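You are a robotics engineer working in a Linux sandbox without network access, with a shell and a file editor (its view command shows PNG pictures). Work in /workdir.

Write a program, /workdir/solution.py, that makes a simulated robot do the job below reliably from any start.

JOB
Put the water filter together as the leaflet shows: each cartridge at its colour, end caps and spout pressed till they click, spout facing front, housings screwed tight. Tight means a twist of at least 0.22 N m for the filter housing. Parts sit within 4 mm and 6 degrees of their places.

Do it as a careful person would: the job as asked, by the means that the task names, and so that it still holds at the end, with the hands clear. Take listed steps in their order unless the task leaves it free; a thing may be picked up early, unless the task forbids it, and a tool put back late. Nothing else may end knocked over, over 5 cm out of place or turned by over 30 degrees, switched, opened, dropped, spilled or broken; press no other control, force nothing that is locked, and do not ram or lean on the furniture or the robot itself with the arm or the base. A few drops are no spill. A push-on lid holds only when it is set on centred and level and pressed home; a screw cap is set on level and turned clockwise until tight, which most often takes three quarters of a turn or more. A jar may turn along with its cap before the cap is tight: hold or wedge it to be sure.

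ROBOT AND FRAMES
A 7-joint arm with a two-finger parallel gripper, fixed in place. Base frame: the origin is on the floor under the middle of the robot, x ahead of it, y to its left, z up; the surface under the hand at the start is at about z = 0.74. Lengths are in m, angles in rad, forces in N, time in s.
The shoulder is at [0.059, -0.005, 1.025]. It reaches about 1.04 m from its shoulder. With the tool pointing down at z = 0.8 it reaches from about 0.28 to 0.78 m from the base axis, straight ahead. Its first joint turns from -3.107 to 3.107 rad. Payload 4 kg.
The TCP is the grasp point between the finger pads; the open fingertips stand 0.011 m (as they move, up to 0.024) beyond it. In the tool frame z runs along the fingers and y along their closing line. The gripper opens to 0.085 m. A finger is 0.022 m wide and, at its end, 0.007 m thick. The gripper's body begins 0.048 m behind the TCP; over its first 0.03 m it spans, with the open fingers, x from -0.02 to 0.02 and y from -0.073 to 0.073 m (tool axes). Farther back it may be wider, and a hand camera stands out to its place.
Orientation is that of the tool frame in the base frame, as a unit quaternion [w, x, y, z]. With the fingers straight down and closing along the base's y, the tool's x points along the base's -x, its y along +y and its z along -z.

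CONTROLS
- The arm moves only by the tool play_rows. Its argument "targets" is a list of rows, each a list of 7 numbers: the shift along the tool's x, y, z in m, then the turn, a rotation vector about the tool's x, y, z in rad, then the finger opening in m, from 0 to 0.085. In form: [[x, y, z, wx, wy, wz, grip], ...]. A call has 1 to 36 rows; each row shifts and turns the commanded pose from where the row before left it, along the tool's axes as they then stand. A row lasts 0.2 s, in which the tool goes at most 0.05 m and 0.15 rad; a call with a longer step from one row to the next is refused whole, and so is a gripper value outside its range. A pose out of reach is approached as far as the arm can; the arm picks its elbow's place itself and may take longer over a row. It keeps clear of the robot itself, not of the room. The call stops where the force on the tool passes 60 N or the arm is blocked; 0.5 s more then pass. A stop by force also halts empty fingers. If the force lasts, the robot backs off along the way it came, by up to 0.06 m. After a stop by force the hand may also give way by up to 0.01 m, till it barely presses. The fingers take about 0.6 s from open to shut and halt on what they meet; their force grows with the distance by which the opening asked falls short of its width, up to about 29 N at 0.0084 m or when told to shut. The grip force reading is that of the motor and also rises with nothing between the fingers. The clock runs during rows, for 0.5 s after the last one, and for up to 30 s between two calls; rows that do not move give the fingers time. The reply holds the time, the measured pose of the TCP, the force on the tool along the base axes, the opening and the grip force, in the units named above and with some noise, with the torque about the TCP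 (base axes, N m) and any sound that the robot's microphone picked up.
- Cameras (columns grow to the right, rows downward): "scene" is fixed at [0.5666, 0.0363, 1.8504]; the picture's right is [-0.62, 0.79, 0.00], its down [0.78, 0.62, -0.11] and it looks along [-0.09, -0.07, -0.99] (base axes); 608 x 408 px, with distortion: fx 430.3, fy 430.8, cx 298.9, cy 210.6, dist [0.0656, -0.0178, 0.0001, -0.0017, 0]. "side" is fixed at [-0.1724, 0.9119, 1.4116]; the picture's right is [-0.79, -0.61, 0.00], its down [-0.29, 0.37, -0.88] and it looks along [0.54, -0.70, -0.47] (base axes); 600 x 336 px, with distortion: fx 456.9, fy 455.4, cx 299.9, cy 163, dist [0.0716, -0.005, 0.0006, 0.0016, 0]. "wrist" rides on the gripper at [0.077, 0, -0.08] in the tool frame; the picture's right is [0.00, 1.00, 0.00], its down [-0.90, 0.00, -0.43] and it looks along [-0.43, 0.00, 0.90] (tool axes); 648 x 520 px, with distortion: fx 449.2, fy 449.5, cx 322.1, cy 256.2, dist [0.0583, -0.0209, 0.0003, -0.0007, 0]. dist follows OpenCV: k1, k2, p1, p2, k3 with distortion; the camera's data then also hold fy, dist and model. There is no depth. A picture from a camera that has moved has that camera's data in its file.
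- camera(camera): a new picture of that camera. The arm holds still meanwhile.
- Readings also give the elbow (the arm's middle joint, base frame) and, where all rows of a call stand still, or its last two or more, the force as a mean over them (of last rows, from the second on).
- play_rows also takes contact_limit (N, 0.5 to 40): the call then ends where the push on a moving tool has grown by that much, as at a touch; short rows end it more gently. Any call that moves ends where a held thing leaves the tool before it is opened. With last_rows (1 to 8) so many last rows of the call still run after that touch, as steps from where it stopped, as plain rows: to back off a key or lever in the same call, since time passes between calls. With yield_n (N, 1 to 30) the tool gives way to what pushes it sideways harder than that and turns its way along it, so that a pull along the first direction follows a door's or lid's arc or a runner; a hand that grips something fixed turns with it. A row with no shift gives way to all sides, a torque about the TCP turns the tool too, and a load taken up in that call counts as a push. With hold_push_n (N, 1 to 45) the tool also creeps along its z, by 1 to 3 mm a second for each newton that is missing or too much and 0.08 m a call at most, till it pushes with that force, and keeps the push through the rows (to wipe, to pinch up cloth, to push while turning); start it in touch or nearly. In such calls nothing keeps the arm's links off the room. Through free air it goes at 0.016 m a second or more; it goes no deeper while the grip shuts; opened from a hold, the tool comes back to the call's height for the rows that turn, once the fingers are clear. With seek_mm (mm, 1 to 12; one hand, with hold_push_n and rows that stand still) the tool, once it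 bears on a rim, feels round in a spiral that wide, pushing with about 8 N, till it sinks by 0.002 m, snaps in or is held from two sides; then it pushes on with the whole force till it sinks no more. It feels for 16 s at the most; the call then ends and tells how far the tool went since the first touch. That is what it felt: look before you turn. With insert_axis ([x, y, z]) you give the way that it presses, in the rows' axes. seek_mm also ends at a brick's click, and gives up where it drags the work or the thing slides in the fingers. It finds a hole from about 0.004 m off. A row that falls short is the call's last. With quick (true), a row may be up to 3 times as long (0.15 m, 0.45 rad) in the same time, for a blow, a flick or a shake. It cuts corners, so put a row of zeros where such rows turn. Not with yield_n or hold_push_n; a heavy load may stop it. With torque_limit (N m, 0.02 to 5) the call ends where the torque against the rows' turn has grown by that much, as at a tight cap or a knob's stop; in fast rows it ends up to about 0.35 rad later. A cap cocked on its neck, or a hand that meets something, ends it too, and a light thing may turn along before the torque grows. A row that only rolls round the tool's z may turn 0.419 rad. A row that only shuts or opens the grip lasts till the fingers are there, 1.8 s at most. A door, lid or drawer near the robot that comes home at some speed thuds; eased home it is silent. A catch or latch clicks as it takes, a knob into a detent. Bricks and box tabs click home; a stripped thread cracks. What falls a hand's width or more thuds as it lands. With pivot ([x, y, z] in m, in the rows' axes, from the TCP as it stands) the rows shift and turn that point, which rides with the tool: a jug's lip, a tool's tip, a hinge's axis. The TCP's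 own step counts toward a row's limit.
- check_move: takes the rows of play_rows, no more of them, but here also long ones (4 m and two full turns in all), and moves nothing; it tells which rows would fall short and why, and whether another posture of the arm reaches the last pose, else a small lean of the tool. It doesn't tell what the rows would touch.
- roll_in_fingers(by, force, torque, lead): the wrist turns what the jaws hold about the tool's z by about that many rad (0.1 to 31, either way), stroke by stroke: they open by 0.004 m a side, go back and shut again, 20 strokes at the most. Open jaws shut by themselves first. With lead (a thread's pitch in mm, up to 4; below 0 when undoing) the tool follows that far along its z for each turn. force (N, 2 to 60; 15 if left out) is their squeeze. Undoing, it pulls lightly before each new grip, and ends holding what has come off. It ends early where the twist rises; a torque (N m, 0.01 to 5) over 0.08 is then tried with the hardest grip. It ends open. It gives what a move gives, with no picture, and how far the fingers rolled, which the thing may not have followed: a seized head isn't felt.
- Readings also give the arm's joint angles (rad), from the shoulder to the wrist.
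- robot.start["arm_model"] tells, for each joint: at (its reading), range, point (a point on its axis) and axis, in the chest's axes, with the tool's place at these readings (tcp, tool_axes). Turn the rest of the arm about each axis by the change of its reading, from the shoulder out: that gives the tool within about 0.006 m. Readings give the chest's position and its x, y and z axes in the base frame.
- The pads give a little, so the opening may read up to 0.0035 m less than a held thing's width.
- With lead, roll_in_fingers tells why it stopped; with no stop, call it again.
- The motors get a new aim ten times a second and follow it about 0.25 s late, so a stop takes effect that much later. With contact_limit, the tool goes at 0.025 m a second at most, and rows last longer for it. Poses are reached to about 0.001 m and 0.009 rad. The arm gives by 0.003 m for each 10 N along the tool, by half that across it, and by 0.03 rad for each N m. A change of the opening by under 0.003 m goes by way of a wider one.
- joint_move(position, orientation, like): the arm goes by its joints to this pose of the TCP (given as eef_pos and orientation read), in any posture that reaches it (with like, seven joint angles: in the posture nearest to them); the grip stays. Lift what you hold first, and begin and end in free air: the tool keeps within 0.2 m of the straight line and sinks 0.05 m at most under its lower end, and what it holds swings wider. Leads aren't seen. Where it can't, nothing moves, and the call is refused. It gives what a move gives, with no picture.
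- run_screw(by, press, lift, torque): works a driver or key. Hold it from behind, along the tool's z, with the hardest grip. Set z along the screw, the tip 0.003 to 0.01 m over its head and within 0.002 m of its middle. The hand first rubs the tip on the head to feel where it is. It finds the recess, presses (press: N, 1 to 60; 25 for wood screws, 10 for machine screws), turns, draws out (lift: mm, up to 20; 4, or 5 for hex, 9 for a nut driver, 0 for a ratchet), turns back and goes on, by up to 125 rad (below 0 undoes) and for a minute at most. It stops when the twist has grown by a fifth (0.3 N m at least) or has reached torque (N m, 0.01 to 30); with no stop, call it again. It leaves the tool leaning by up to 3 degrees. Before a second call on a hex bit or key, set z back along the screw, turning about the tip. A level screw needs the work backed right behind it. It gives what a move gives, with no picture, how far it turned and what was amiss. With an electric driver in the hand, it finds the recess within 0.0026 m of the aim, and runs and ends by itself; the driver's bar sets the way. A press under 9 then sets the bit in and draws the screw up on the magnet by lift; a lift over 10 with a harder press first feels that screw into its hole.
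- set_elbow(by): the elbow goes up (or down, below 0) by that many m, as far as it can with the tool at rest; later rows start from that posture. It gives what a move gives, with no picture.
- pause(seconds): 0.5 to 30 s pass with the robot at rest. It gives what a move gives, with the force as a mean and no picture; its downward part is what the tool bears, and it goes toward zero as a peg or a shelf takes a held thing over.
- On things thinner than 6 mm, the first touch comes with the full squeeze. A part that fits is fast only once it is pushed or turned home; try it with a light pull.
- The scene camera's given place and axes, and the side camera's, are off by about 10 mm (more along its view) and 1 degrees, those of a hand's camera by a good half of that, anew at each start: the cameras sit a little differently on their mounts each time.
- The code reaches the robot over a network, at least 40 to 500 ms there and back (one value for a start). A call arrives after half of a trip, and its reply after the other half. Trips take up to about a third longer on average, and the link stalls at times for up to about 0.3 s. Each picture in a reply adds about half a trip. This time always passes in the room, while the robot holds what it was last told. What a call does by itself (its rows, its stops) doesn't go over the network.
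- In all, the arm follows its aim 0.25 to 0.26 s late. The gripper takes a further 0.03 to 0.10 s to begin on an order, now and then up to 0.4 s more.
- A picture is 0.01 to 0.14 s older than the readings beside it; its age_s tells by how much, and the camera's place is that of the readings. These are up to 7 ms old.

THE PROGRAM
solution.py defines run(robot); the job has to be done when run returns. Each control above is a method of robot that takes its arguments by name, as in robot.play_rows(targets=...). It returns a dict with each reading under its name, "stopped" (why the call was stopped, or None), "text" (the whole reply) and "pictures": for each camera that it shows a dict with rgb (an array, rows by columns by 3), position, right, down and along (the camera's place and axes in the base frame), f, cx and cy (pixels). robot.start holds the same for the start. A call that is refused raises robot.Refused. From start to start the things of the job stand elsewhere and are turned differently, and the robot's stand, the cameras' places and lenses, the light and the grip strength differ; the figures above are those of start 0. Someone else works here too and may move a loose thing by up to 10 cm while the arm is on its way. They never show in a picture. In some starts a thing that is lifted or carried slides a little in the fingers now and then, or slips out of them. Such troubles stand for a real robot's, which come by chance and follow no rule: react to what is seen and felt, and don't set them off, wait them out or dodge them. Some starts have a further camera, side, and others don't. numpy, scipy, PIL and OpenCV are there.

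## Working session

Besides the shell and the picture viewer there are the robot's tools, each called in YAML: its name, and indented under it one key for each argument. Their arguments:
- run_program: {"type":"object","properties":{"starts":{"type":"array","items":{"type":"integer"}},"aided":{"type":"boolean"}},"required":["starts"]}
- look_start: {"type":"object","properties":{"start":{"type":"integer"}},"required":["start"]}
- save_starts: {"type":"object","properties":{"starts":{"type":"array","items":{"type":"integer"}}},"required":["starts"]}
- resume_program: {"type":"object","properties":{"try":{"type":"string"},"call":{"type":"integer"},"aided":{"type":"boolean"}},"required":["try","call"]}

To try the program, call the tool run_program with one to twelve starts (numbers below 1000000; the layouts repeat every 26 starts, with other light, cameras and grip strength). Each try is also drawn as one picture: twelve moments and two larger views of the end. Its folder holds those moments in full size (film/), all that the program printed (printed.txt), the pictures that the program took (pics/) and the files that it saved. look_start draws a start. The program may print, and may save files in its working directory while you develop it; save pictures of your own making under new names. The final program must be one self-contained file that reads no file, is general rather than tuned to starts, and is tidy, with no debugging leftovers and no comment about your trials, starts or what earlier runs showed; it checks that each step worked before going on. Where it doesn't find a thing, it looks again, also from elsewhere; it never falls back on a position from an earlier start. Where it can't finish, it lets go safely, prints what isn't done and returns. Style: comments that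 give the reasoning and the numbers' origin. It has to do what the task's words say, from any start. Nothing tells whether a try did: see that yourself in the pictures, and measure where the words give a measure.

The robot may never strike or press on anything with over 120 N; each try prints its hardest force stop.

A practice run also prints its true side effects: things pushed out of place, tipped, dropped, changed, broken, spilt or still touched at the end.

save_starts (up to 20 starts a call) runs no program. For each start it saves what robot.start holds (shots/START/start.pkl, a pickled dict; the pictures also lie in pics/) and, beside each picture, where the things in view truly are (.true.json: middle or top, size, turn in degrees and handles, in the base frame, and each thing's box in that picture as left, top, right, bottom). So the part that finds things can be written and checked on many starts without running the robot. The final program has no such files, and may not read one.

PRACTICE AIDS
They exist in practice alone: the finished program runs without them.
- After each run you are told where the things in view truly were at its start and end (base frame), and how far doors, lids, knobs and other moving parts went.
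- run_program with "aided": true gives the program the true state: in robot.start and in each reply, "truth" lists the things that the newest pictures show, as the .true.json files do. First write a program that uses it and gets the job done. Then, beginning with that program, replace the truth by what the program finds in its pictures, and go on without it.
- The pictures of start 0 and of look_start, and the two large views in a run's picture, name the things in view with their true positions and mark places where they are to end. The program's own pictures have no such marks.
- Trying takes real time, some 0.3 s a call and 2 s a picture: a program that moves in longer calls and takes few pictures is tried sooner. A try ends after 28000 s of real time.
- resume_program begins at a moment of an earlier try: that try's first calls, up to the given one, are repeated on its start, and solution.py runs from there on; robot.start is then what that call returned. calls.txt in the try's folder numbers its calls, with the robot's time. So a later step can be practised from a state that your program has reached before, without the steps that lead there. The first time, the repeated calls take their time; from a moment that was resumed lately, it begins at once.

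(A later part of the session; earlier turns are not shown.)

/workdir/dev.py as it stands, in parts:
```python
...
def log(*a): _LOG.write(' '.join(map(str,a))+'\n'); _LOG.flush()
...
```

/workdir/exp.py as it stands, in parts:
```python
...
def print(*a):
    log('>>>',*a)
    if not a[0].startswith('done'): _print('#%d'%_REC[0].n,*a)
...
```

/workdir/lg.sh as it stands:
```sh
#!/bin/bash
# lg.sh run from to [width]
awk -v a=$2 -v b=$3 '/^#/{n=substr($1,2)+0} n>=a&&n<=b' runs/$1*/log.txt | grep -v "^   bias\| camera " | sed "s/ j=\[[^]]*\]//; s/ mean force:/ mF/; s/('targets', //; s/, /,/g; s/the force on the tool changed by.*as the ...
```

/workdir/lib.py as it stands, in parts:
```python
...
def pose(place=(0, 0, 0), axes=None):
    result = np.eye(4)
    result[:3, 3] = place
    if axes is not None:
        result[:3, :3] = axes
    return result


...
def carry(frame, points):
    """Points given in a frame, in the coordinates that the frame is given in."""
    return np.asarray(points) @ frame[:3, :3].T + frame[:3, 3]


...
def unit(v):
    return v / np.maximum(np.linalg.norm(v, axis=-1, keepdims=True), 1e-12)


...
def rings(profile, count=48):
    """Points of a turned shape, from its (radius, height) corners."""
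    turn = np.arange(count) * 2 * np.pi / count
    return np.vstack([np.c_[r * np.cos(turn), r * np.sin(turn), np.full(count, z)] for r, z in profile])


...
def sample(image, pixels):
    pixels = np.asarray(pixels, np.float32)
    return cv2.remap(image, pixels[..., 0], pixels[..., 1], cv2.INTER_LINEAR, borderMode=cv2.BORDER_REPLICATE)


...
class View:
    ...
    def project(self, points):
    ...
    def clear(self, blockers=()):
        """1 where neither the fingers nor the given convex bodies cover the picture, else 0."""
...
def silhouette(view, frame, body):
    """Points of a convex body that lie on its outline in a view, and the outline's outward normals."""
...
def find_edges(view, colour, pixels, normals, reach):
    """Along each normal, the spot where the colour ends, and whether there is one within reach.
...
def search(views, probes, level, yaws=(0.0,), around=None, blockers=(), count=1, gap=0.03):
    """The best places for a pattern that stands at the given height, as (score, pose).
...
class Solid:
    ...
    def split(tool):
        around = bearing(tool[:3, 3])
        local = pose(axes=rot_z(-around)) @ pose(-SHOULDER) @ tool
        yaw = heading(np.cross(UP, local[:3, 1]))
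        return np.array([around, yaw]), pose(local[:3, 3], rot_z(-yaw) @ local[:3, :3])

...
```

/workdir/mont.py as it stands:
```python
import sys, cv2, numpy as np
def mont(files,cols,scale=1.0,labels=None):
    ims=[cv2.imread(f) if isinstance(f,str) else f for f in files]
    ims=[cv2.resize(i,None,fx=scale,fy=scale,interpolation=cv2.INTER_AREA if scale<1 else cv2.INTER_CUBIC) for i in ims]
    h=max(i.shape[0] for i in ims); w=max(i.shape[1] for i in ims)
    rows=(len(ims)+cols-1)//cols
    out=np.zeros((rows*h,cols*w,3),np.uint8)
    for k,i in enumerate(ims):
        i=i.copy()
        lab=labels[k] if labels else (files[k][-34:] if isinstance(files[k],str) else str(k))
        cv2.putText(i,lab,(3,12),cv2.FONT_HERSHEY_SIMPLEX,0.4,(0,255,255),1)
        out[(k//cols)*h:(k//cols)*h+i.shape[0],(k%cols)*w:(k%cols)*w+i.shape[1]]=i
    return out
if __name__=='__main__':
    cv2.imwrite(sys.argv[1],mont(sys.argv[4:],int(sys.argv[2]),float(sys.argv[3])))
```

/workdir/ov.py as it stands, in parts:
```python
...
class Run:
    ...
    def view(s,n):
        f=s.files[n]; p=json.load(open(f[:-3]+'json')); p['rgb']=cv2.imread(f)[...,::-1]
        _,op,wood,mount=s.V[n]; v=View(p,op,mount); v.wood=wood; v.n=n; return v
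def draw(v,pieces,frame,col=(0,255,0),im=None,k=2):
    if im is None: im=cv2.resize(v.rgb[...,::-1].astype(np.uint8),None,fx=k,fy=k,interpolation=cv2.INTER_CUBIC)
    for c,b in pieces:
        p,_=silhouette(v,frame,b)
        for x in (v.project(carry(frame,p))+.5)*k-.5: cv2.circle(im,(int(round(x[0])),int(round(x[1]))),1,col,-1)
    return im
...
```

View /workdir/runs/017_start0/film.png

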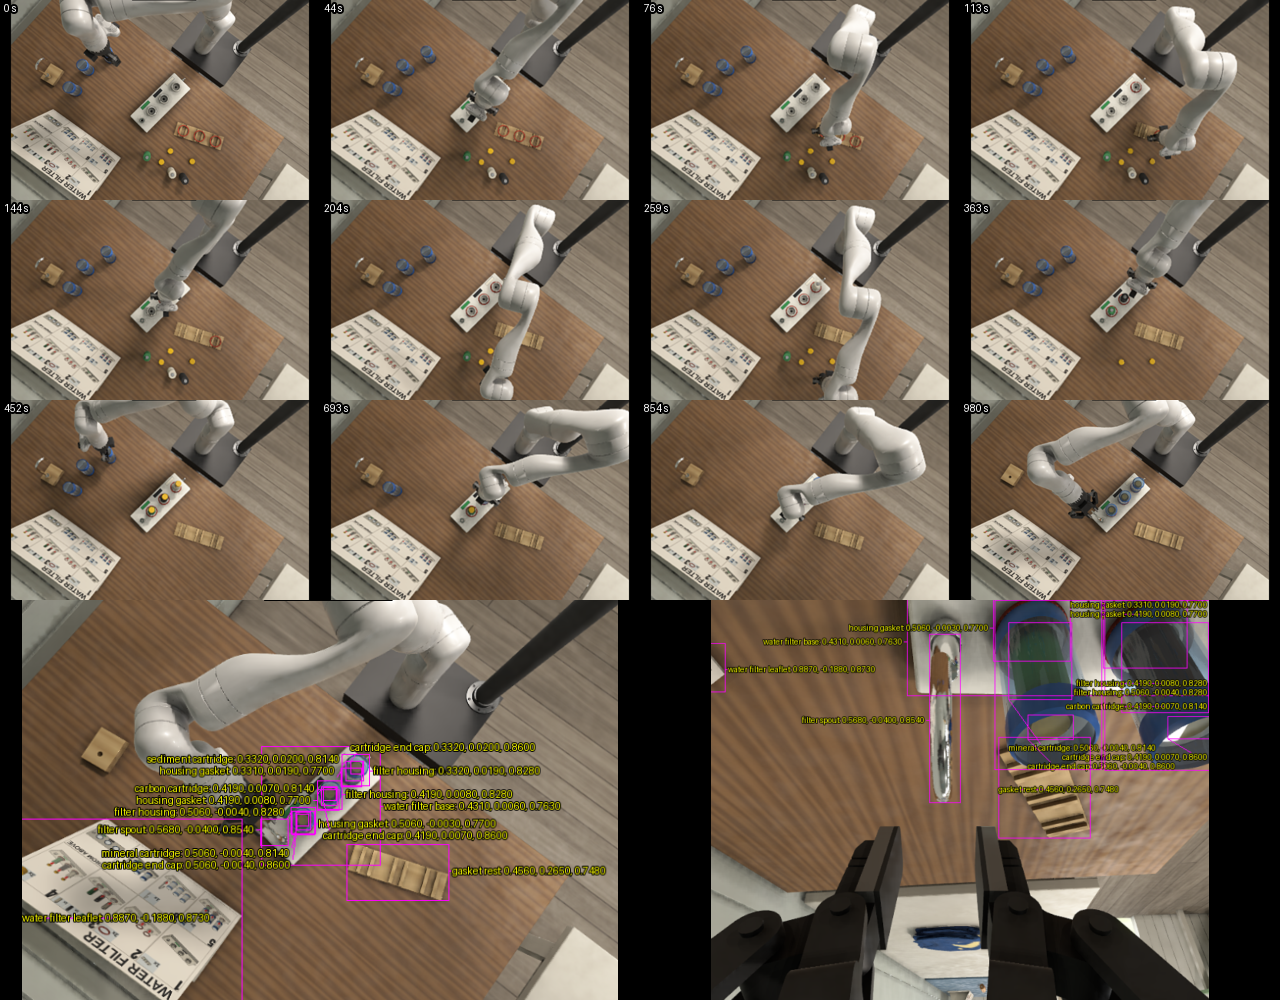

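```bash
cd /workdir && ./lg.sh 017_start0 257 290 260 | grep -v "hold_still<look\|refit"; ./lg.sh 017_start0 356 386 230 | grep -v "hold_still<look\|refit"; cat > ov2.py <<'E'
"""ov2.py run:fit[:view] ... overlays across runs, cropped round the fit"""
from ov import *
ims=[];RR={}
for a in sys.argv[1:]:
    r,i,*k=a.split(':'); R=RR.setdefault(r,Run(r+'/'))
    if i[0]=='p': ims.append(cv2.resize(R.view(int(i[1:])).rgb[...,::-1].astype(np.uint8),None,fx=2,fy=2)); continue
    f=R.fits[int(i)]; v=R.view(f['views'][int(k[0]) if k else 0]); ims.append(draw(v,f['pieces'],f['fit']))
n=len(ims); c=1 if n==1 else 2 if n<=4 else 3 if n<=9 else 4
cv2.imwrite('v/a.png',mont(ims,c,{1:.8,2:.55,3:.4,4:.3}[c],[a[4:] for a in sys.argv[1:]]))
E
python3 ov2.py 017_start1:52 017_start1:53 017_start2:54 017_start3:45 017_start3:48 017_start0:101
```

```text
#257 455.3  move<pick<bring 5 p=[416.0,-346.6,866.3] F=[-0.1,-1.4,-0.9] M=[0.02,-0.02,0.01] w=55.7/29  OFF [0.1,-0.5,0.2]
#258 458.0  move<travel<line_up 7 p=[417.6,-347.0,1001.6] F=[0.5,-0.1,-0.5] M=[-0.03,-0.04,0.0] w=55.7/28  OFF [1.7,-0.8,0.5]
#259 462.4  move<travel<line_up 18 p=[330.5,19.3,1000.1] F=[0.6,0.3,0.0] M=[-0.04,-0.03,-0.01] w=55.7/29  OFF [-0.7,-0.6,-1.0]
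#260 463.7  move<travel<line_up 2 p=[330.2,21.6,981.2] F=[-0.1,0.4,-0.5] M=[-0.01,-0.03,0.03] w=55.7/29  OFF [-1.0,1.7,-0.5]
   fit 102 fit_held<check_hold blue q=0.52 seen=0.76 at=[329.4,21.4,876.4] d=[0.4,-0.1,0.0] r=[-0.0,0.21,-0.0] 
   fit 103 fit_held<check_hold blue q=0.48 seen=0.80 at=[328.5,21.5,870.9] d=[-0.5,-0.3,-0.5] r=[-0.0,1.09,-0.0] 
   fit 104 fit_held<check_hold blue q=0.41 seen=0.79 at=[328.3,21.4,871.6] d=[-0.7,-0.2,-7.2] r=[-0.0,0.35,-0.0] 
   fit 105 fit_held<check_hold blue q=0.49 seen=0.80 at=[328.5,21.5,870.9] d=[-5.5,-0.3,5.5] r=[-0.0,1.1,0.0] 
   fit 106 fit_held<check_hold blue q=0.44 seen=0.77 at=[323.0,20.7,875.6] d=[-1.1,-0.2,0.8] r=[-0.0,-3.36,0.0] 
   fit 107 fit_base<check_base grey q=0.96 seen=0.36 at=[418.5,7.9,767.7] d=[0.4,-0.1,0.0] r=[0.0,0.0,-0.07] 
#263 467.3  move<lower<fit_housing 3 p=[331.5,19.5,974.9] F=[-0.1,0.8,-0.5] M=[0.01,0.03,0.0] w=55.7/28  OFF [-0.2,-0.2,-0.8]
#264 474.7  feel<lower<fit_housing [32),('contact_limit',4)] p=[331.9,19.8,886.4] F=[0.2,-0.3,-0.1] M=[-0.01,-0.05,0.03] w=55.7/29 stopped in row 32: TOUCH OFF [0.2,0.1,0.0]
#265 476.1  hold_still<set_fingers<let_go 1 p=[331.1,20.5,886.4] F=[0.8,-0.1,-0.6] M=[0.01,-0.02,0.07] w=64.9/0 mF [0.13,-0.31,-0.07] OFF [-0.6,0.8,0.0]
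#266 477.9  move<let_go<fit_housing 5 p=[331.7,19.8,921.8] F=[0.3,-0.5,-0.4] M=[-0.04,-0.01,-0.01] w=64.9/0  OFF [-0.1,0.2,-0.1]
#267 480.4  move<travel<screw_tight 8 p=[331.2,19.5,921.9] F=[0.1,-0.5,-0.6] M=[-0.02,-0.05,-0.01] w=74.8/0  OFF [0.0,-0.7,0.1]
#268 483.6  feel<screw_tight<fit_housing [12),('contact_limit',4)] p=[330.2,19.4,887.9] F=[0.0,0.9,0.2] M=[0.02,0.0,-0.02] w=74.8/0  OFF [-1.0,-0.8,0.1]
#269 522.5 roll_in_fingers screw_tight<fit_housing<attempt [('by',10),('force',20),('torque',0.35),('lead',3.0)] p=[331.5,19.6,883.8] F=[0.1,-0.5,-0.9] M=[-0.01,-0.01,-0.03] w=70.0/0 mF [0.11,-0.2,-0.18] | fingers rolled: 10.001 | strokes: 4
#270 527.4  wind_wrist<screw_tight<fit_housing 20 p=[335.2,20.4,883.7] F=[-0.4,0.2,-0.1] M=[0.0,-0.02,0.0] w=70.0/0  OFF [2.3,0.4,-0.1]
#271 529.6 set_elbow raise_elbow<wind_wrist<screw_tight [('by',0.2)] p=[335.2,20.3,883.8] F=[0.2,0.5,0.0] M=[0.03,0.02,0.03] w=70.0/0 out of reach,approached as far as the arm can: row 1
#272 574.3 roll_in_fingers screw_tight<fit_housing<attempt [('by',10),('force',20),('torque',0.35),('lead',3.0)] p=[331.5,19.5,880.1] F=[-0.6,0.3,1.0] M=[-0.02,0.01,0.03] w=70.0/0 mF [0.01,0.05,0.06] | fingers rolled: 8.814 | strokes: 5 | stopped: the twist at
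#273 578.4  wind_wrist<screw_tight<fit_housing 16 p=[332.7,21.2,880.5] F=[0.5,0.8,0.5] M=[0.0,-0.03,-0.01] w=70.0/0  OFF [0.3,0.8,0.4]
#274 579.6 set_elbow raise_elbow<wind_wrist<screw_tight [('by',0.2)] p=[332.6,21.3,880.4] F=[-0.7,-0.6,-0.6] M=[0.01,0.01,0.01] w=70.0/0 out of reach,approached as far as the arm can: row 1
#275 590.7 roll_in_fingers screw_tight<fit_housing<attempt [('by',10),('force',20),('torque',0.35),('lead',3.0)] p=[332.2,19.3,881.0] F=[0.1,-0.3,0.9] M=[-0.01,0.0,0.0] w=69.4/0 mF [0.06,-0.34,-0.05] | fingers rolled: 0.017 | strokes: 2 | stopped: the twist at
#276 592.8  move<screw_tight<fit_housing 6 p=[332.1,19.4,923.5] F=[0.6,0.0,-0.2] M=[0.01,0.0,0.0] w=69.4/0  OFF [0.4,0.1,1.4]
#277 594.5  wind_wrist<screw_tight<fit_housing 4 p=[332.1,19.3,923.3] F=[-0.5,-0.2,0.0] M=[0.04,-0.03,-0.02] w=69.4/0 mF [0.04,-0.1,0.06] OFF [0.4,-0.0,0.9]
#278 595.6 set_elbow raise_elbow<wind_wrist<screw_tight [('by',0.2)] p=[332.1,19.3,923.3] F=[1.0,-0.2,0.2] M=[0.0,0.0,-0.01] w=69.4/0 out of reach,approached as far as the arm can: row 1
   fit 108 fit_base<check_base grey q=0.94 seen=0.24 at=[418.0,8.0,767.7] d=[-0.1,0.1,0.0] r=[0.0,0.0,0.16] 
   fit 109 fit_standing<confirm blue q=0.59 seen=1.00 at=[330.9,19.4,772.7] d=[-0.0,-0.1,-0.1] r=[0.0,0.0,0.0] 
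>>> done: housing at the white label
=== checkpoint housing at the white label call 282
#283 600.9  move<travel<pick 3 p=[333.1,18.7,954.4] F=[0.6,-0.1,1.4] M=[-0.01,0.0,-0.01] w=74.3/0  OFF [1.0,-0.6,-0.7]
#284 606.0  move<travel<pick 21 p=[534.4,-393.3,953.4] F=[0.6,-0.4,-0.9] M=[0.01,0.02,-0.02] w=74.3/0  OFF [-1.7,-0.7,-1.7]
#285 608.2 set_elbow raise_elbow<travel<pick [('by',0.2)] p=[534.5,-392.9,953.7] F=[0.2,0.6,0.2] M=[0.0,0.03,0.01] w=74.3/0 out of reach,approached as far as the arm can: row 1
#288 611.9  move<travel<pick 5 p=[536.4,-391.5,879.3] F=[0.0,-0.4,-0.4] M=[-0.02,0.02,0.01] w=74.3/0  OFF [-0.0,1.2,-0.6]
#289 613.5 set_elbow raise_elbow<travel<pick [('by',0.2)] p=[536.9,-391.7,880.0] F=[-0.1,0.2,-0.8] M=[-0.01,-0.01,0.02] w=74.3/0 out of reach,approached as far as the arm can: row 1
#290 614.8  move<travel<pick 2 p=[536.6,-393.0,880.0] F=[0.2,0.1,-0.6] M=[0.04,0.02,0.01] w=74.3/0  OFF [0.2,-0.3,0.1]

#356 928.1  move<travel<pick 3 p=[504.3,-4.5,967.6] F=[0.5,-0.4,0.3] M=[0.01,0.05,-0.03] w=28.0/0  OFF [-2.0,-0.2,0.7]
#357 936.5  move<travel<pick 36 p=[639.0,-454.8,965.9] F=[0.5,-0.4,-0.7] M=[-0.04,0.03,0.01] w=28.0/0 
#358 939.4  move<travel<pick 9 p=[627.1,-519.8,965.0] F=[0.0,-0.3,-0.7] M=[0.02,0.02,0.0] w=28.0/0  OFF [3.7,-0.5,-1.6]
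#361 942.3  move<travel<pick 2 p=[628.2,-517.9,962.5] F=[-1.0,-0.7,0.8] M=[-0.02,-0.01,-0.02] w=28.0/0  OFF [3.5,0.3,-0.3]
#362 943.6  move<travel<pick 2 p=[627.9,-517.5,947.3] F=[-0.5,-0.6,-0.2] M=[0.01,0.03,-0.02] w=28.0/0  OFF [3.2,0.7,-0.5]
#365 948.5  feel<pick<bring [12),('contact_limit',4)] p=[644.8,-516.0,918.3] F=[-0.1,0.1,-1.1] M=[-0.04,-0.03,-0.01] w=28.0/0  OFF [2.1,0.2,-0.1]
#366 949.7  hold_still<set_fingers<grasp 1 p=[644.7,-515.9,919.0] F=[0.4,-0.4,-0.3] M=[0.0,-0.02,-0.03] w=13.2/0 mF [0.02,-0.24,0.05] OFF [2.0,0.3,0.6]
#367 951.0  hold_still<set_fingers<grasp 1 p=[644.6,-515.9,918.9] F=[0.2,0.7,-0.4] M=[0.01,-0.03,0.0] w=8.6/29 mF [-0.17,-0.24,0.17] OFF [1.9,0.3,0.5]
   fit 140 fit_held<grasp any q=0.61 seen=1.00 at=[679.3,-512.4,763.1] d=[0.8,-1.0,-0.3] r=[0.38,0.3,0.0] 
#370 954.5  move<pick<bring 5 p=[644.7,-515.8,939.2] F=[0.4,-0.7,-0.4] M=[-0.02,0.0,0.0] w=8.6/29  OFF [2.0,0.4,0.8]
#371 956.2  move<travel<line_up 3 p=[644.5,-514.9,983.8] F=[0.5,0.9,-0.5] M=[0.01,0.01,0.02] w=8.6/29  OFF [1.4,1.2,0.2]
#372 961.5  move<travel<line_up 22 p=[567.3,-44.0,983.2] F=[-0.1,0.0,0.4] M=[-0.01,0.0,0.01] w=8.6/29  OFF [0.2,-0.4,-0.4]
#373 962.8  move<travel<line_up 2 p=[566.6,-44.3,967.9] F=[-1.2,0.9,-0.2] M=[-0.02,0.0,-0.01] w=8.6/29  OFF [-0.5,-0.7,-0.4]
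   fit 141 fit_held<check_hold any q=0.50 seen=1.00 at=[570.5,-13.2,812.0] d=[0.7,-0.8,-0.2] r=[0.34,0.28,0.0] 
   fit 142 fit_base<check_base grey q=1.00 seen=0.04 at=[418.3,7.2,767.7] d=[0.2,-0.7,0.0] r=[0.0,0.0,-0.12] 
#376 965.9  move<lower<press_home 3 p=[568.5,-43.1,961.1] F=[0.8,-0.3,-1.2] M=[0.01,0.01,-0.01] w=8.6/29  OFF [0.3,0.9,-1.0]
#377 968.6  feel<lower<press_home [9),('contact_limit',4)] p=[567.7,-44.0,941.1] F=[1.6,-0.6,-0.8] M=[0.04,0.04,0.01] w=8.6/29 heard: snap | stopped in row 9: TOUCH OFF [-0.5,-0.1,0.0]
#378 969.9  hold_still<set_fingers<let_go 1 p=[568.0,-44.0,942.4] F=[0.4,0.2,0.3] M=[0.02,-0.01,-0.01] w=18.1/0 mF [-0.01,-0.46,-0.28] OFF [-0.2,-0.1,1.3]
#379 971.7  move<let_go<fit_spout 5 p=[567.0,-60.6,969.2] F=[0.2,-1.2,0.6] M=[0.01,-0.02,0.0] w=18.1/0  OFF [0.6,-0.2,0.1]
>>> done: spout
=== checkpoint spout call 379
#380 973.0  hold_still<set_fingers<stand_clear 1 p=[566.9,-60.4,968.8] F=[-0.4,0.2,-0.4] M=[-0.01,-0.04,0.01] w=23.2/0 mF [-0.02,-0.37,0.23] OFF [-0.1,0.2,-0.4]
#381 974.2  move<stand_clear<finish 2 p=[566.2,-61.2,979.2] F=[0.0,-0.5,-0.8] M=[0.03,0.0,-0.02] w=23.2/0  OFF [-0.8,-0.6,0.0]
#382 975.9  wind_wrist<stand_clear<finish 4 p=[566.0,-60.7,979.1] F=[0.3,0.2,0.2] M=[-0.04,-0.04,0.0] w=23.2/0 mF [0.04,-0.17,0.05] OFF [-0.8,0.0,-0.1]
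#383 977.1  hold_still<set_fingers<stand_clear 1 p=[566.0,-60.5,979.1] F=[0.8,0.0,0.1] M=[0.0,0.03,0.0] w=28.0/0 mF [-0.08,0.0,-0.28] OFF [0.0,0.2,0.0]
#384 978.4  move<stand_clear<finish 2 p=[566.9,-59.8,988.5] F=[0.0,0.4,-0.6] M=[0.02,0.02,-0.02] w=28.0/0  OFF [0.9,0.9,-0.6]
#385 980.0  wind_wrist<stand_clear<finish 4 p=[566.8,-59.9,988.3] F=[-0.6,-0.9,0.2] M=[0.0,0.0,-0.04] w=28.0/0 mF [-0.17,-0.02,-0.14] OFF [0.6,0.6,-0.7]
>>> the filter is assembled
```

View /workdir/v/a.png

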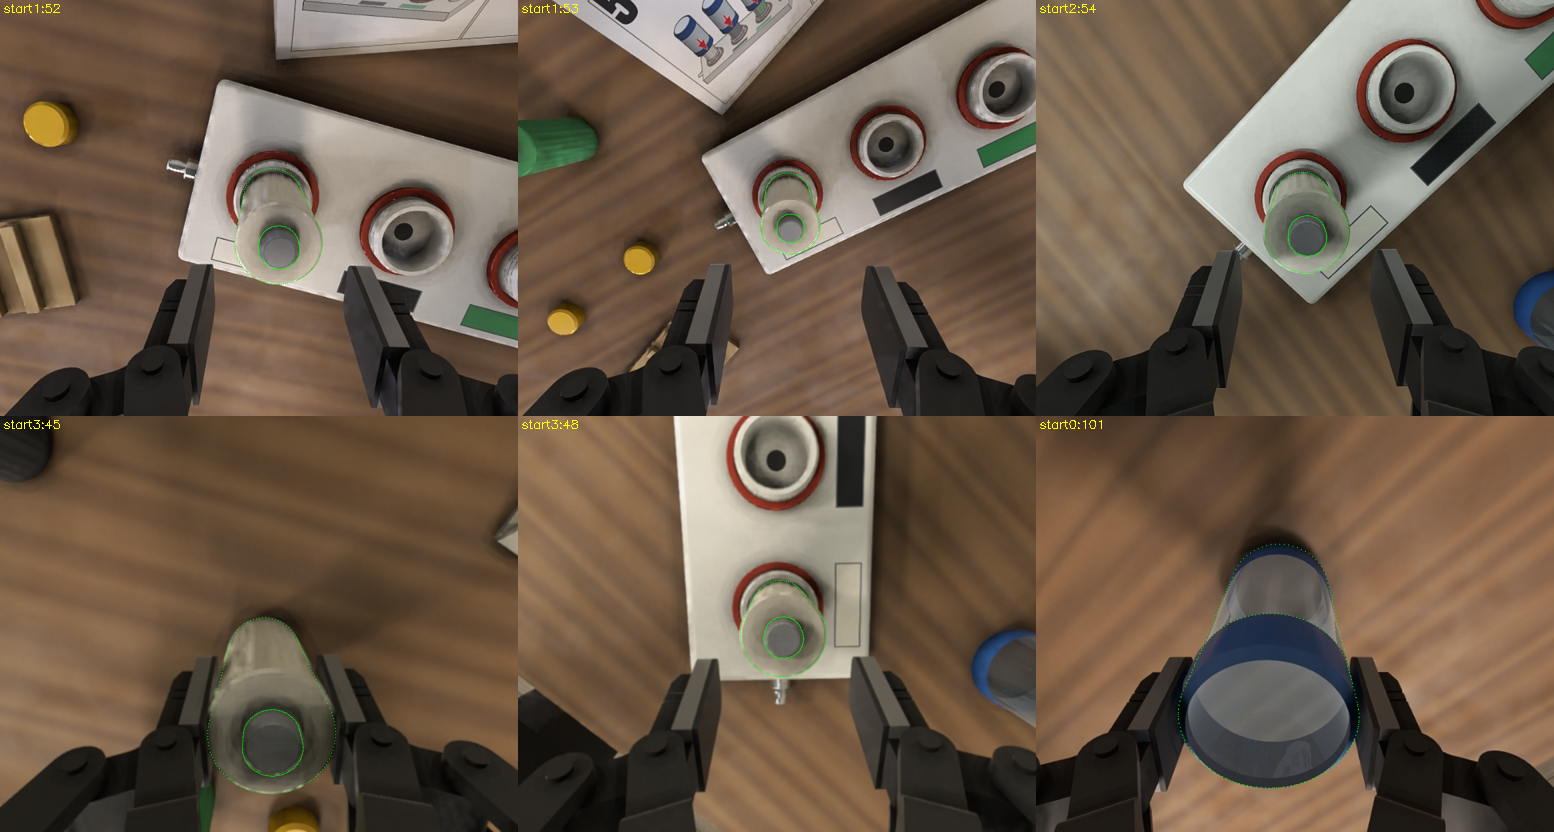

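```bash
cd /workdir && cat > zoom.py <<'E'
"""zoom.py run:fit ... : overlay cropped, edge hits green, misses red"""
from ov import *
def marks(v,pieces,frame,k=3,gain=1.5):
    im=cv2.resize(cv2.convertScaleAbs(v.rgb[...,::-1].astype(np.uint8),alpha=gain),None,fx=k,fy=k,interpolation=cv2.INTER_CUBIC); allp=[]
    m=v.clear()
    for c,b in pieces:
        p,n=silhouette(v,frame,b); px=v.project(carry(frame,p)); e,g=find_edges(v,c,px,n,2.5); r=((px-e)*n).sum(1); allp.append(px)
        sh=sample(m,px[None])[0]>.5
        for x,ok,gg,s in zip((px+.5)*k-.5,abs(r)<1.2,g,sh):
            if s: cv2.circle(im,(int(round(x[0])),int(round(x[1]))),1,(0,255,0) if ok and gg else (0,0,255) if gg else (0,255,255),-1)
    P=np.vstack(allp); c=(P.min(0)+P.max(0))/2*k; h=int(np.ptp(P,axis=0).max()*k/2+30)
    im=cv2.copyMakeBorder(im,h,h,h,h,cv2.BORDER_CONSTANT); x,y=c.astype(int)
    return cv2.resize(im[y:y+2*h,x:x+2*h],(760,760),interpolation=cv2.INTER_AREA)
if __name__=='__main__':
    ims=[];RR={}
    for a in sys.argv[1:]:
        r,i,*k=a.split(':'); R=RR.setdefault(r,Run(r+'/')); f=R.fits[int(i)]; ims.append(marks(R.view(f['views'][0]),f['pieces'],f['fit']))
    n=len(ims); c=1 if n==1 else 2 if n<=4 else 3
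    cv2.imwrite('v/a.png',mont(ims,c,{1:1,2:1,3:.67}[c],[a[4:] for a in sys.argv[1:]]))
E
python3 zoom.py 017_start0:101 017_start0:102 017_start0:109 017_start1:49 017_start0:81 017_start0:141
```

```text
(no output)
```

View /workdir/v/a.png

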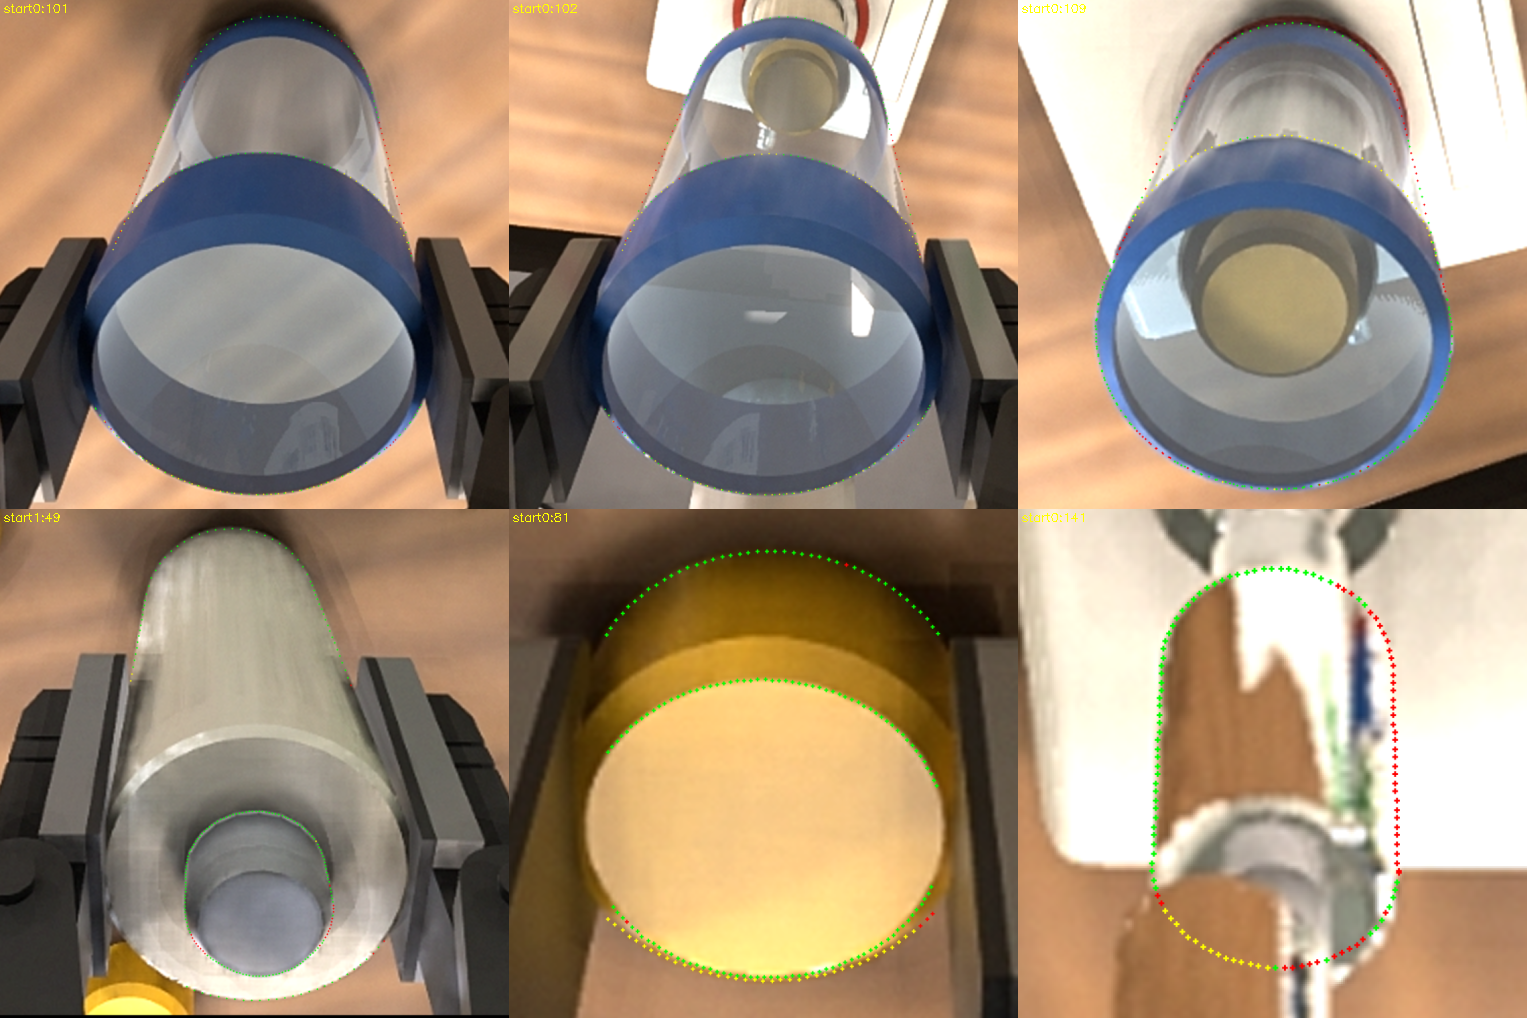

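```bash
cd /workdir && cat > refine.py <<'E'
from ov import *
import re
def cases(runs,colour,who):
    out=[]
    for r in runs:
        R=Run(r+'/')
        for l in open(R.d+'/log.txt'):
            m=re.match(r'\s+fit (\d+) (\S+) (\S+) q=(\S+) seen=(\S+)',l)
            if m and m[3] in colour and re.search(who,m[2]) and float(m[5])>.6 and float(m[4])>.3:
                f=R.fits[int(m[1])]; out.append((R.view(f['views'][0]),f['start'],f['blockers'],r,int(m[1])))
    return out
def refine(cs,make,p0,keep=None,its=3):
    p=np.array(p0,float); xy=np.zeros((len(cs),2))
    fr=lambda k,xy:pose([*xy[k],0])@cs[k][1]
    for it in range(its):
        data=[]
        for k,(v,st,bl,_,_) in enumerate(cs):
            m=v.clear(bl)
            for j,(c,b,(z0,z1)) in enumerate(make(p)):
                pts,n=silhouette(v,fr(k,xy),b); px=v.project(carry(fr(k,xy),pts)); s=(sample(m,px[None])[0]>.5)&(pts[:,2]>=z0)&(pts[:,2]<=z1)
                if s.any():
                    e,g=find_edges(v,c,px[s],n[s],[5.,3.5,2.5][min(it,2)]); data.append((k,j,e[g],s.sum()))
        def res(x,split=False):
            P=make(p0+x[:len(p)]*1e-3); X=x[len(p):].reshape(-1,2)*1e-3; r=[]
            for k,j,e,_ in data:
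                px=cs[k][0].project(carry(fr(k,X),P[j][1])); h=cv2.convexHull(px.astype(np.float32),returnPoints=False)[:,0]; a=px[h]; b=np.roll(a,-1,0)
                nn=unit(np.c_[(b-a)[:,1],-(b-a)[:,0]]); nn*=np.sign(((a-a.mean(0))*nn).sum(1))[:,None]
                r.append(((e[:,None]-a[None])*nn[None]).sum(2).max(1))
            return r if split else np.r_[np.concatenate(r),x*.7]
        x=least_squares(res,np.r_[(p-p0)*1e3,xy.ravel()*1e3],loss='cauchy',f_scale=.7,max_nfev=8).x
        p=p0+x[:len(p)]*1e-3; xy=x[len(p):].reshape(-1,2)*1e-3; r=res(x,True)
        print(np.round(p*1e3,2),[round(sum((abs(q)<1.2).sum() for q,d in zip(r,data) if d[1]==j)/max(1,sum(d[3] for d in data if d[1]==j)),2) for j in range(len(make(p)))],'xy rms',np.round(np.sqrt((xy**2).mean())*1e3,2))
    return p
ALL=(-1,1)
if __name__=='__main__':
    runs=['017_start%d'%i for i in range(4)]
    cs=cases(runs,['blue'],'grasp|refit'); print(len(cs)); cs=cs[:12]
    refine(cs,lambda p:[('blue',rings([(p[0],p[1]),(p[0],p[2]),(p[3],p[4])]),ALL),('any',rings([(p[3],p[4])]),ALL),('any',rings([(p[5],p[6]),(p[5],.013),(.02,.1)]),(-1,.0131))],np.array([.0272,.087,.107,.0245,.110,.0277,0]))
    cs=cases(runs,['white','black','green'],'grasp|refit'); print(len(cs)); cs=[c for c in cs if np.linalg.norm(c[0].place-c[1][:3,3])<.25]; print(len(cs))
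    refine(cs,lambda p:[('any',rings([(p[0],0),(p[1],.002),(p[1],p[2]),(p[3],p[4])]),ALL),('any',rings([(p[5],p[4]),(p[6],p[7]),(p[8],p[9])]),ALL)],np.array([.016,.018,.0844,.0172,.085,.008,.008,.091,.0065,.093]))
    cs=cases(runs,['yellow'],'grasp|refit'); cs=[c for c in cs if np.linalg.norm(c[0].place-c[1][:3,3])<.17]; print(len(cs))
    refine(cs,lambda p:[('any',rings([(p[0],p[4]),(p[0],p[1]),(p[2],p[3])]),ALL),('any',rings([(p[2],p[3])]),ALL)],np.array([.014,.012,.012,.014,0]))
E
time python3 refine.py
```

```text
8
[ 27.03  88.65 107.35  23.92 111.06  27.07  -0.38] [np.float64(0.68), np.float64(0.96), np.float64(0.48)] xy rms 0.51
[ 27.05  88.66 107.27  23.92 111.05  26.99  -0.73] [np.float64(0.67), np.float64(0.98), np.float64(0.57)] xy rms 0.51
[ 27.07  88.73 107.23  23.92 111.06  27.08  -0.34] [np.float64(0.66), np.float64(0.99), np.float64(0.65)] xy rms 0.51
23
18
[16.   18.09 83.71 17.11 84.92  7.99  7.97 90.57  6.79 92.41] [np.float64(0.95), np.float64(0.8)] xy rms 0.26
[16.   18.11 83.5  17.16 84.91  8.    7.97 90.49  6.68 92.52] [np.float64(0.96), np.float64(0.81)] xy rms 0.29
[16.   18.11 83.5  17.14 84.93  8.01  7.98 90.48  6.7  92.5 ] [np.float64(0.96), np.float64(0.83)] xy rms 0.29
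7
[14.07 11.84 12.18 14.35  0.26] [np.float64(0.86), np.float64(0.87)] xy rms 0.19
[14.   12.43 12.1  14.82  0.81] [np.float64(0.9), np.float64(0.9)] xy rms 0.32
[14.   12.49 12.09 14.87  0.88] [np.float64(0.93), np.float64(0.92)] xy rms 0.34
real	0m17.051s
user	0m21.994s
sys	0m0.180s
```

```bash
cd /workdir && cat > t18.py <<'E'
from refine import *
runs=['017_start%d'%i for i in range(4)]
cs=cases(runs,['blue'],'grasp|refit')
for col in('blue','any'):
  refine(cs,lambda p:[(col,rings([(p[0],p[1]),(p[0],p[2]),(p[3],.11)]),ALL),('any',rings([(p[3],.11)]),ALL),('any',rings([(p[4],0),(p[5],.002),(p[5],.013),(.02,.1)]),(-1,.0131))],np.array([.0272,.087,.107,.024,.027,.0272]))
cs=cases(runs,['yellow'],'grasp|refit'); cs=[c for c in cs if np.linalg.norm(c[0].place-c[1][:3,3])<.17]
refine(cs,lambda p:[('any',rings([(p[0],0),(p[0],p[1]),(p[2],.014)]),ALL),('any',rings([(p[2],.014)]),ALL)],np.array([.014,.012,.012]))
E
python3 t18.py; cat sv2.py
```

```text
[ 27.22  87.04 106.31  24.16  27.56  27.52] [np.float64(0.66), np.float64(0.95), np.float64(0.45)] xy rms 0.35
[ 27.23  87.05 106.27  24.16  27.73  27.54] [np.float64(0.67), np.float64(0.97), np.float64(0.59)] xy rms 0.35
[ 27.25  87.09 106.21  24.16  27.76  27.57] [np.float64(0.67), np.float64(0.98), np.float64(0.7)] xy rms 0.36
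[ 27.31  87.22 105.82  24.17  27.57  27.6 ] [np.float64(0.76), np.float64(0.95), np.float64(0.45)] xy rms 0.35
[ 27.35  87.34 105.44  24.17  27.74  27.56] [np.float64(0.76), np.float64(0.97), np.float64(0.59)] xy rms 0.35
[ 27.35  87.35 105.6   24.17  27.77  27.54] [np.float64(0.79), np.float64(0.98), np.float64(0.7)] xy rms 0.35
[14.14 11.44 12.22] [np.float64(0.86), np.float64(0.87)] xy rms 0.23
[14.12 11.52 12.2 ] [np.float64(0.9), np.float64(0.9)] xy rms 0.23
[14.12 11.52 12.19] [np.float64(0.93), np.float64(0.92)] xy rms 0.23
from sv import *
import collections
S=collections.defaultdict(list)
for d in DIRS:
  for cal in (1,0):
    V,T,base=load(d,cal); V=V[:3]; B=Bench(); B.base=base; covers=[B.plate().corners()]
    S['base'].append(search(V,base_probes(),.768,np.arange(0,360,3)*DEG,count=2,gap=.2))
    r=search(V, leaflet_probes(), B.table, np.arange(-60, 61, 3) * DEG, blockers=covers,count=2,gap=.15); S['leaf'].append(r); B.leaflet=r[0][1]
    covers.append(B.sheet().corners())
    S['rest'].append(search(V, rest_probes(), B.table, np.arange(0, 180, 2) * DEG, blockers=covers,count=2,gap=.2))
    probes = block_probes() + [(colour, weight, points + UP * BLOCK_HEIGHT) for colour, weight, points in spout_probes()]
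    r=search(V, probes, B.table, np.arange(0, 360, 4) * DEG, blockers=covers,count=2,gap=.1); S['block'].append(r)
    t=[t for t in T if t['name']=='filter spout'][0]; sp=P(t,.74,270)@pose([-.03,0,0]); f=fit_outlines(V,BLOCK_PIECES,r[0][1],[.006,.006,0,0,0,.1],.008)
    if cal: print(d[9:],'block err %.0f mm %.0f deg -> %.1f %.1f q=%.2f'%(apart(sp,r[0][1])*1000,wrap(heading(sp[:,0])-heading(r[0][1][:,0]))/DEG,apart(sp,f.pose)*1000,wrap(heading(sp[:,0])-heading(f.pose[:,0]))/DEG,f.quality))
    for n,k in NAMES.items():
        tr=[np.array(t['centre'][:2]) for t in T if t['name']==n]; hit=0
        for score,rough in search(V,part_probes(k),B.table+(REST_HEIGHT if k is GASKET else 0),blockers=covers,count=len(tr)+3):
            f=B.fit_standing(V,k,rough,.006); ok=min(np.linalg.norm(f.pose[:2,3]-t) for t in tr)<(.006 if cal else .02); hit+=ok
            S[n,cal,ok].append((score,f.quality))
        if hit<len(tr): print('missed',d,n,cal)
for k,v in S.items():
    if isinstance(k,str): print(k,'best',np.round(sorted(r[0][0] for r in v)[:3],2),'second',np.round(sorted(r[1][0] for r in v)[-3:],2))
for k in sorted(k for k in S if not isinstance(k,str)):
    a=np.array(S[k]); i=np.argsort(a.sum(1)); print(k,np.round(a[i[:4]] if k[2] else a[i[-4:]],2).tolist(), np.round(a.min(0) if k[2] else a.max(0),2))
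```

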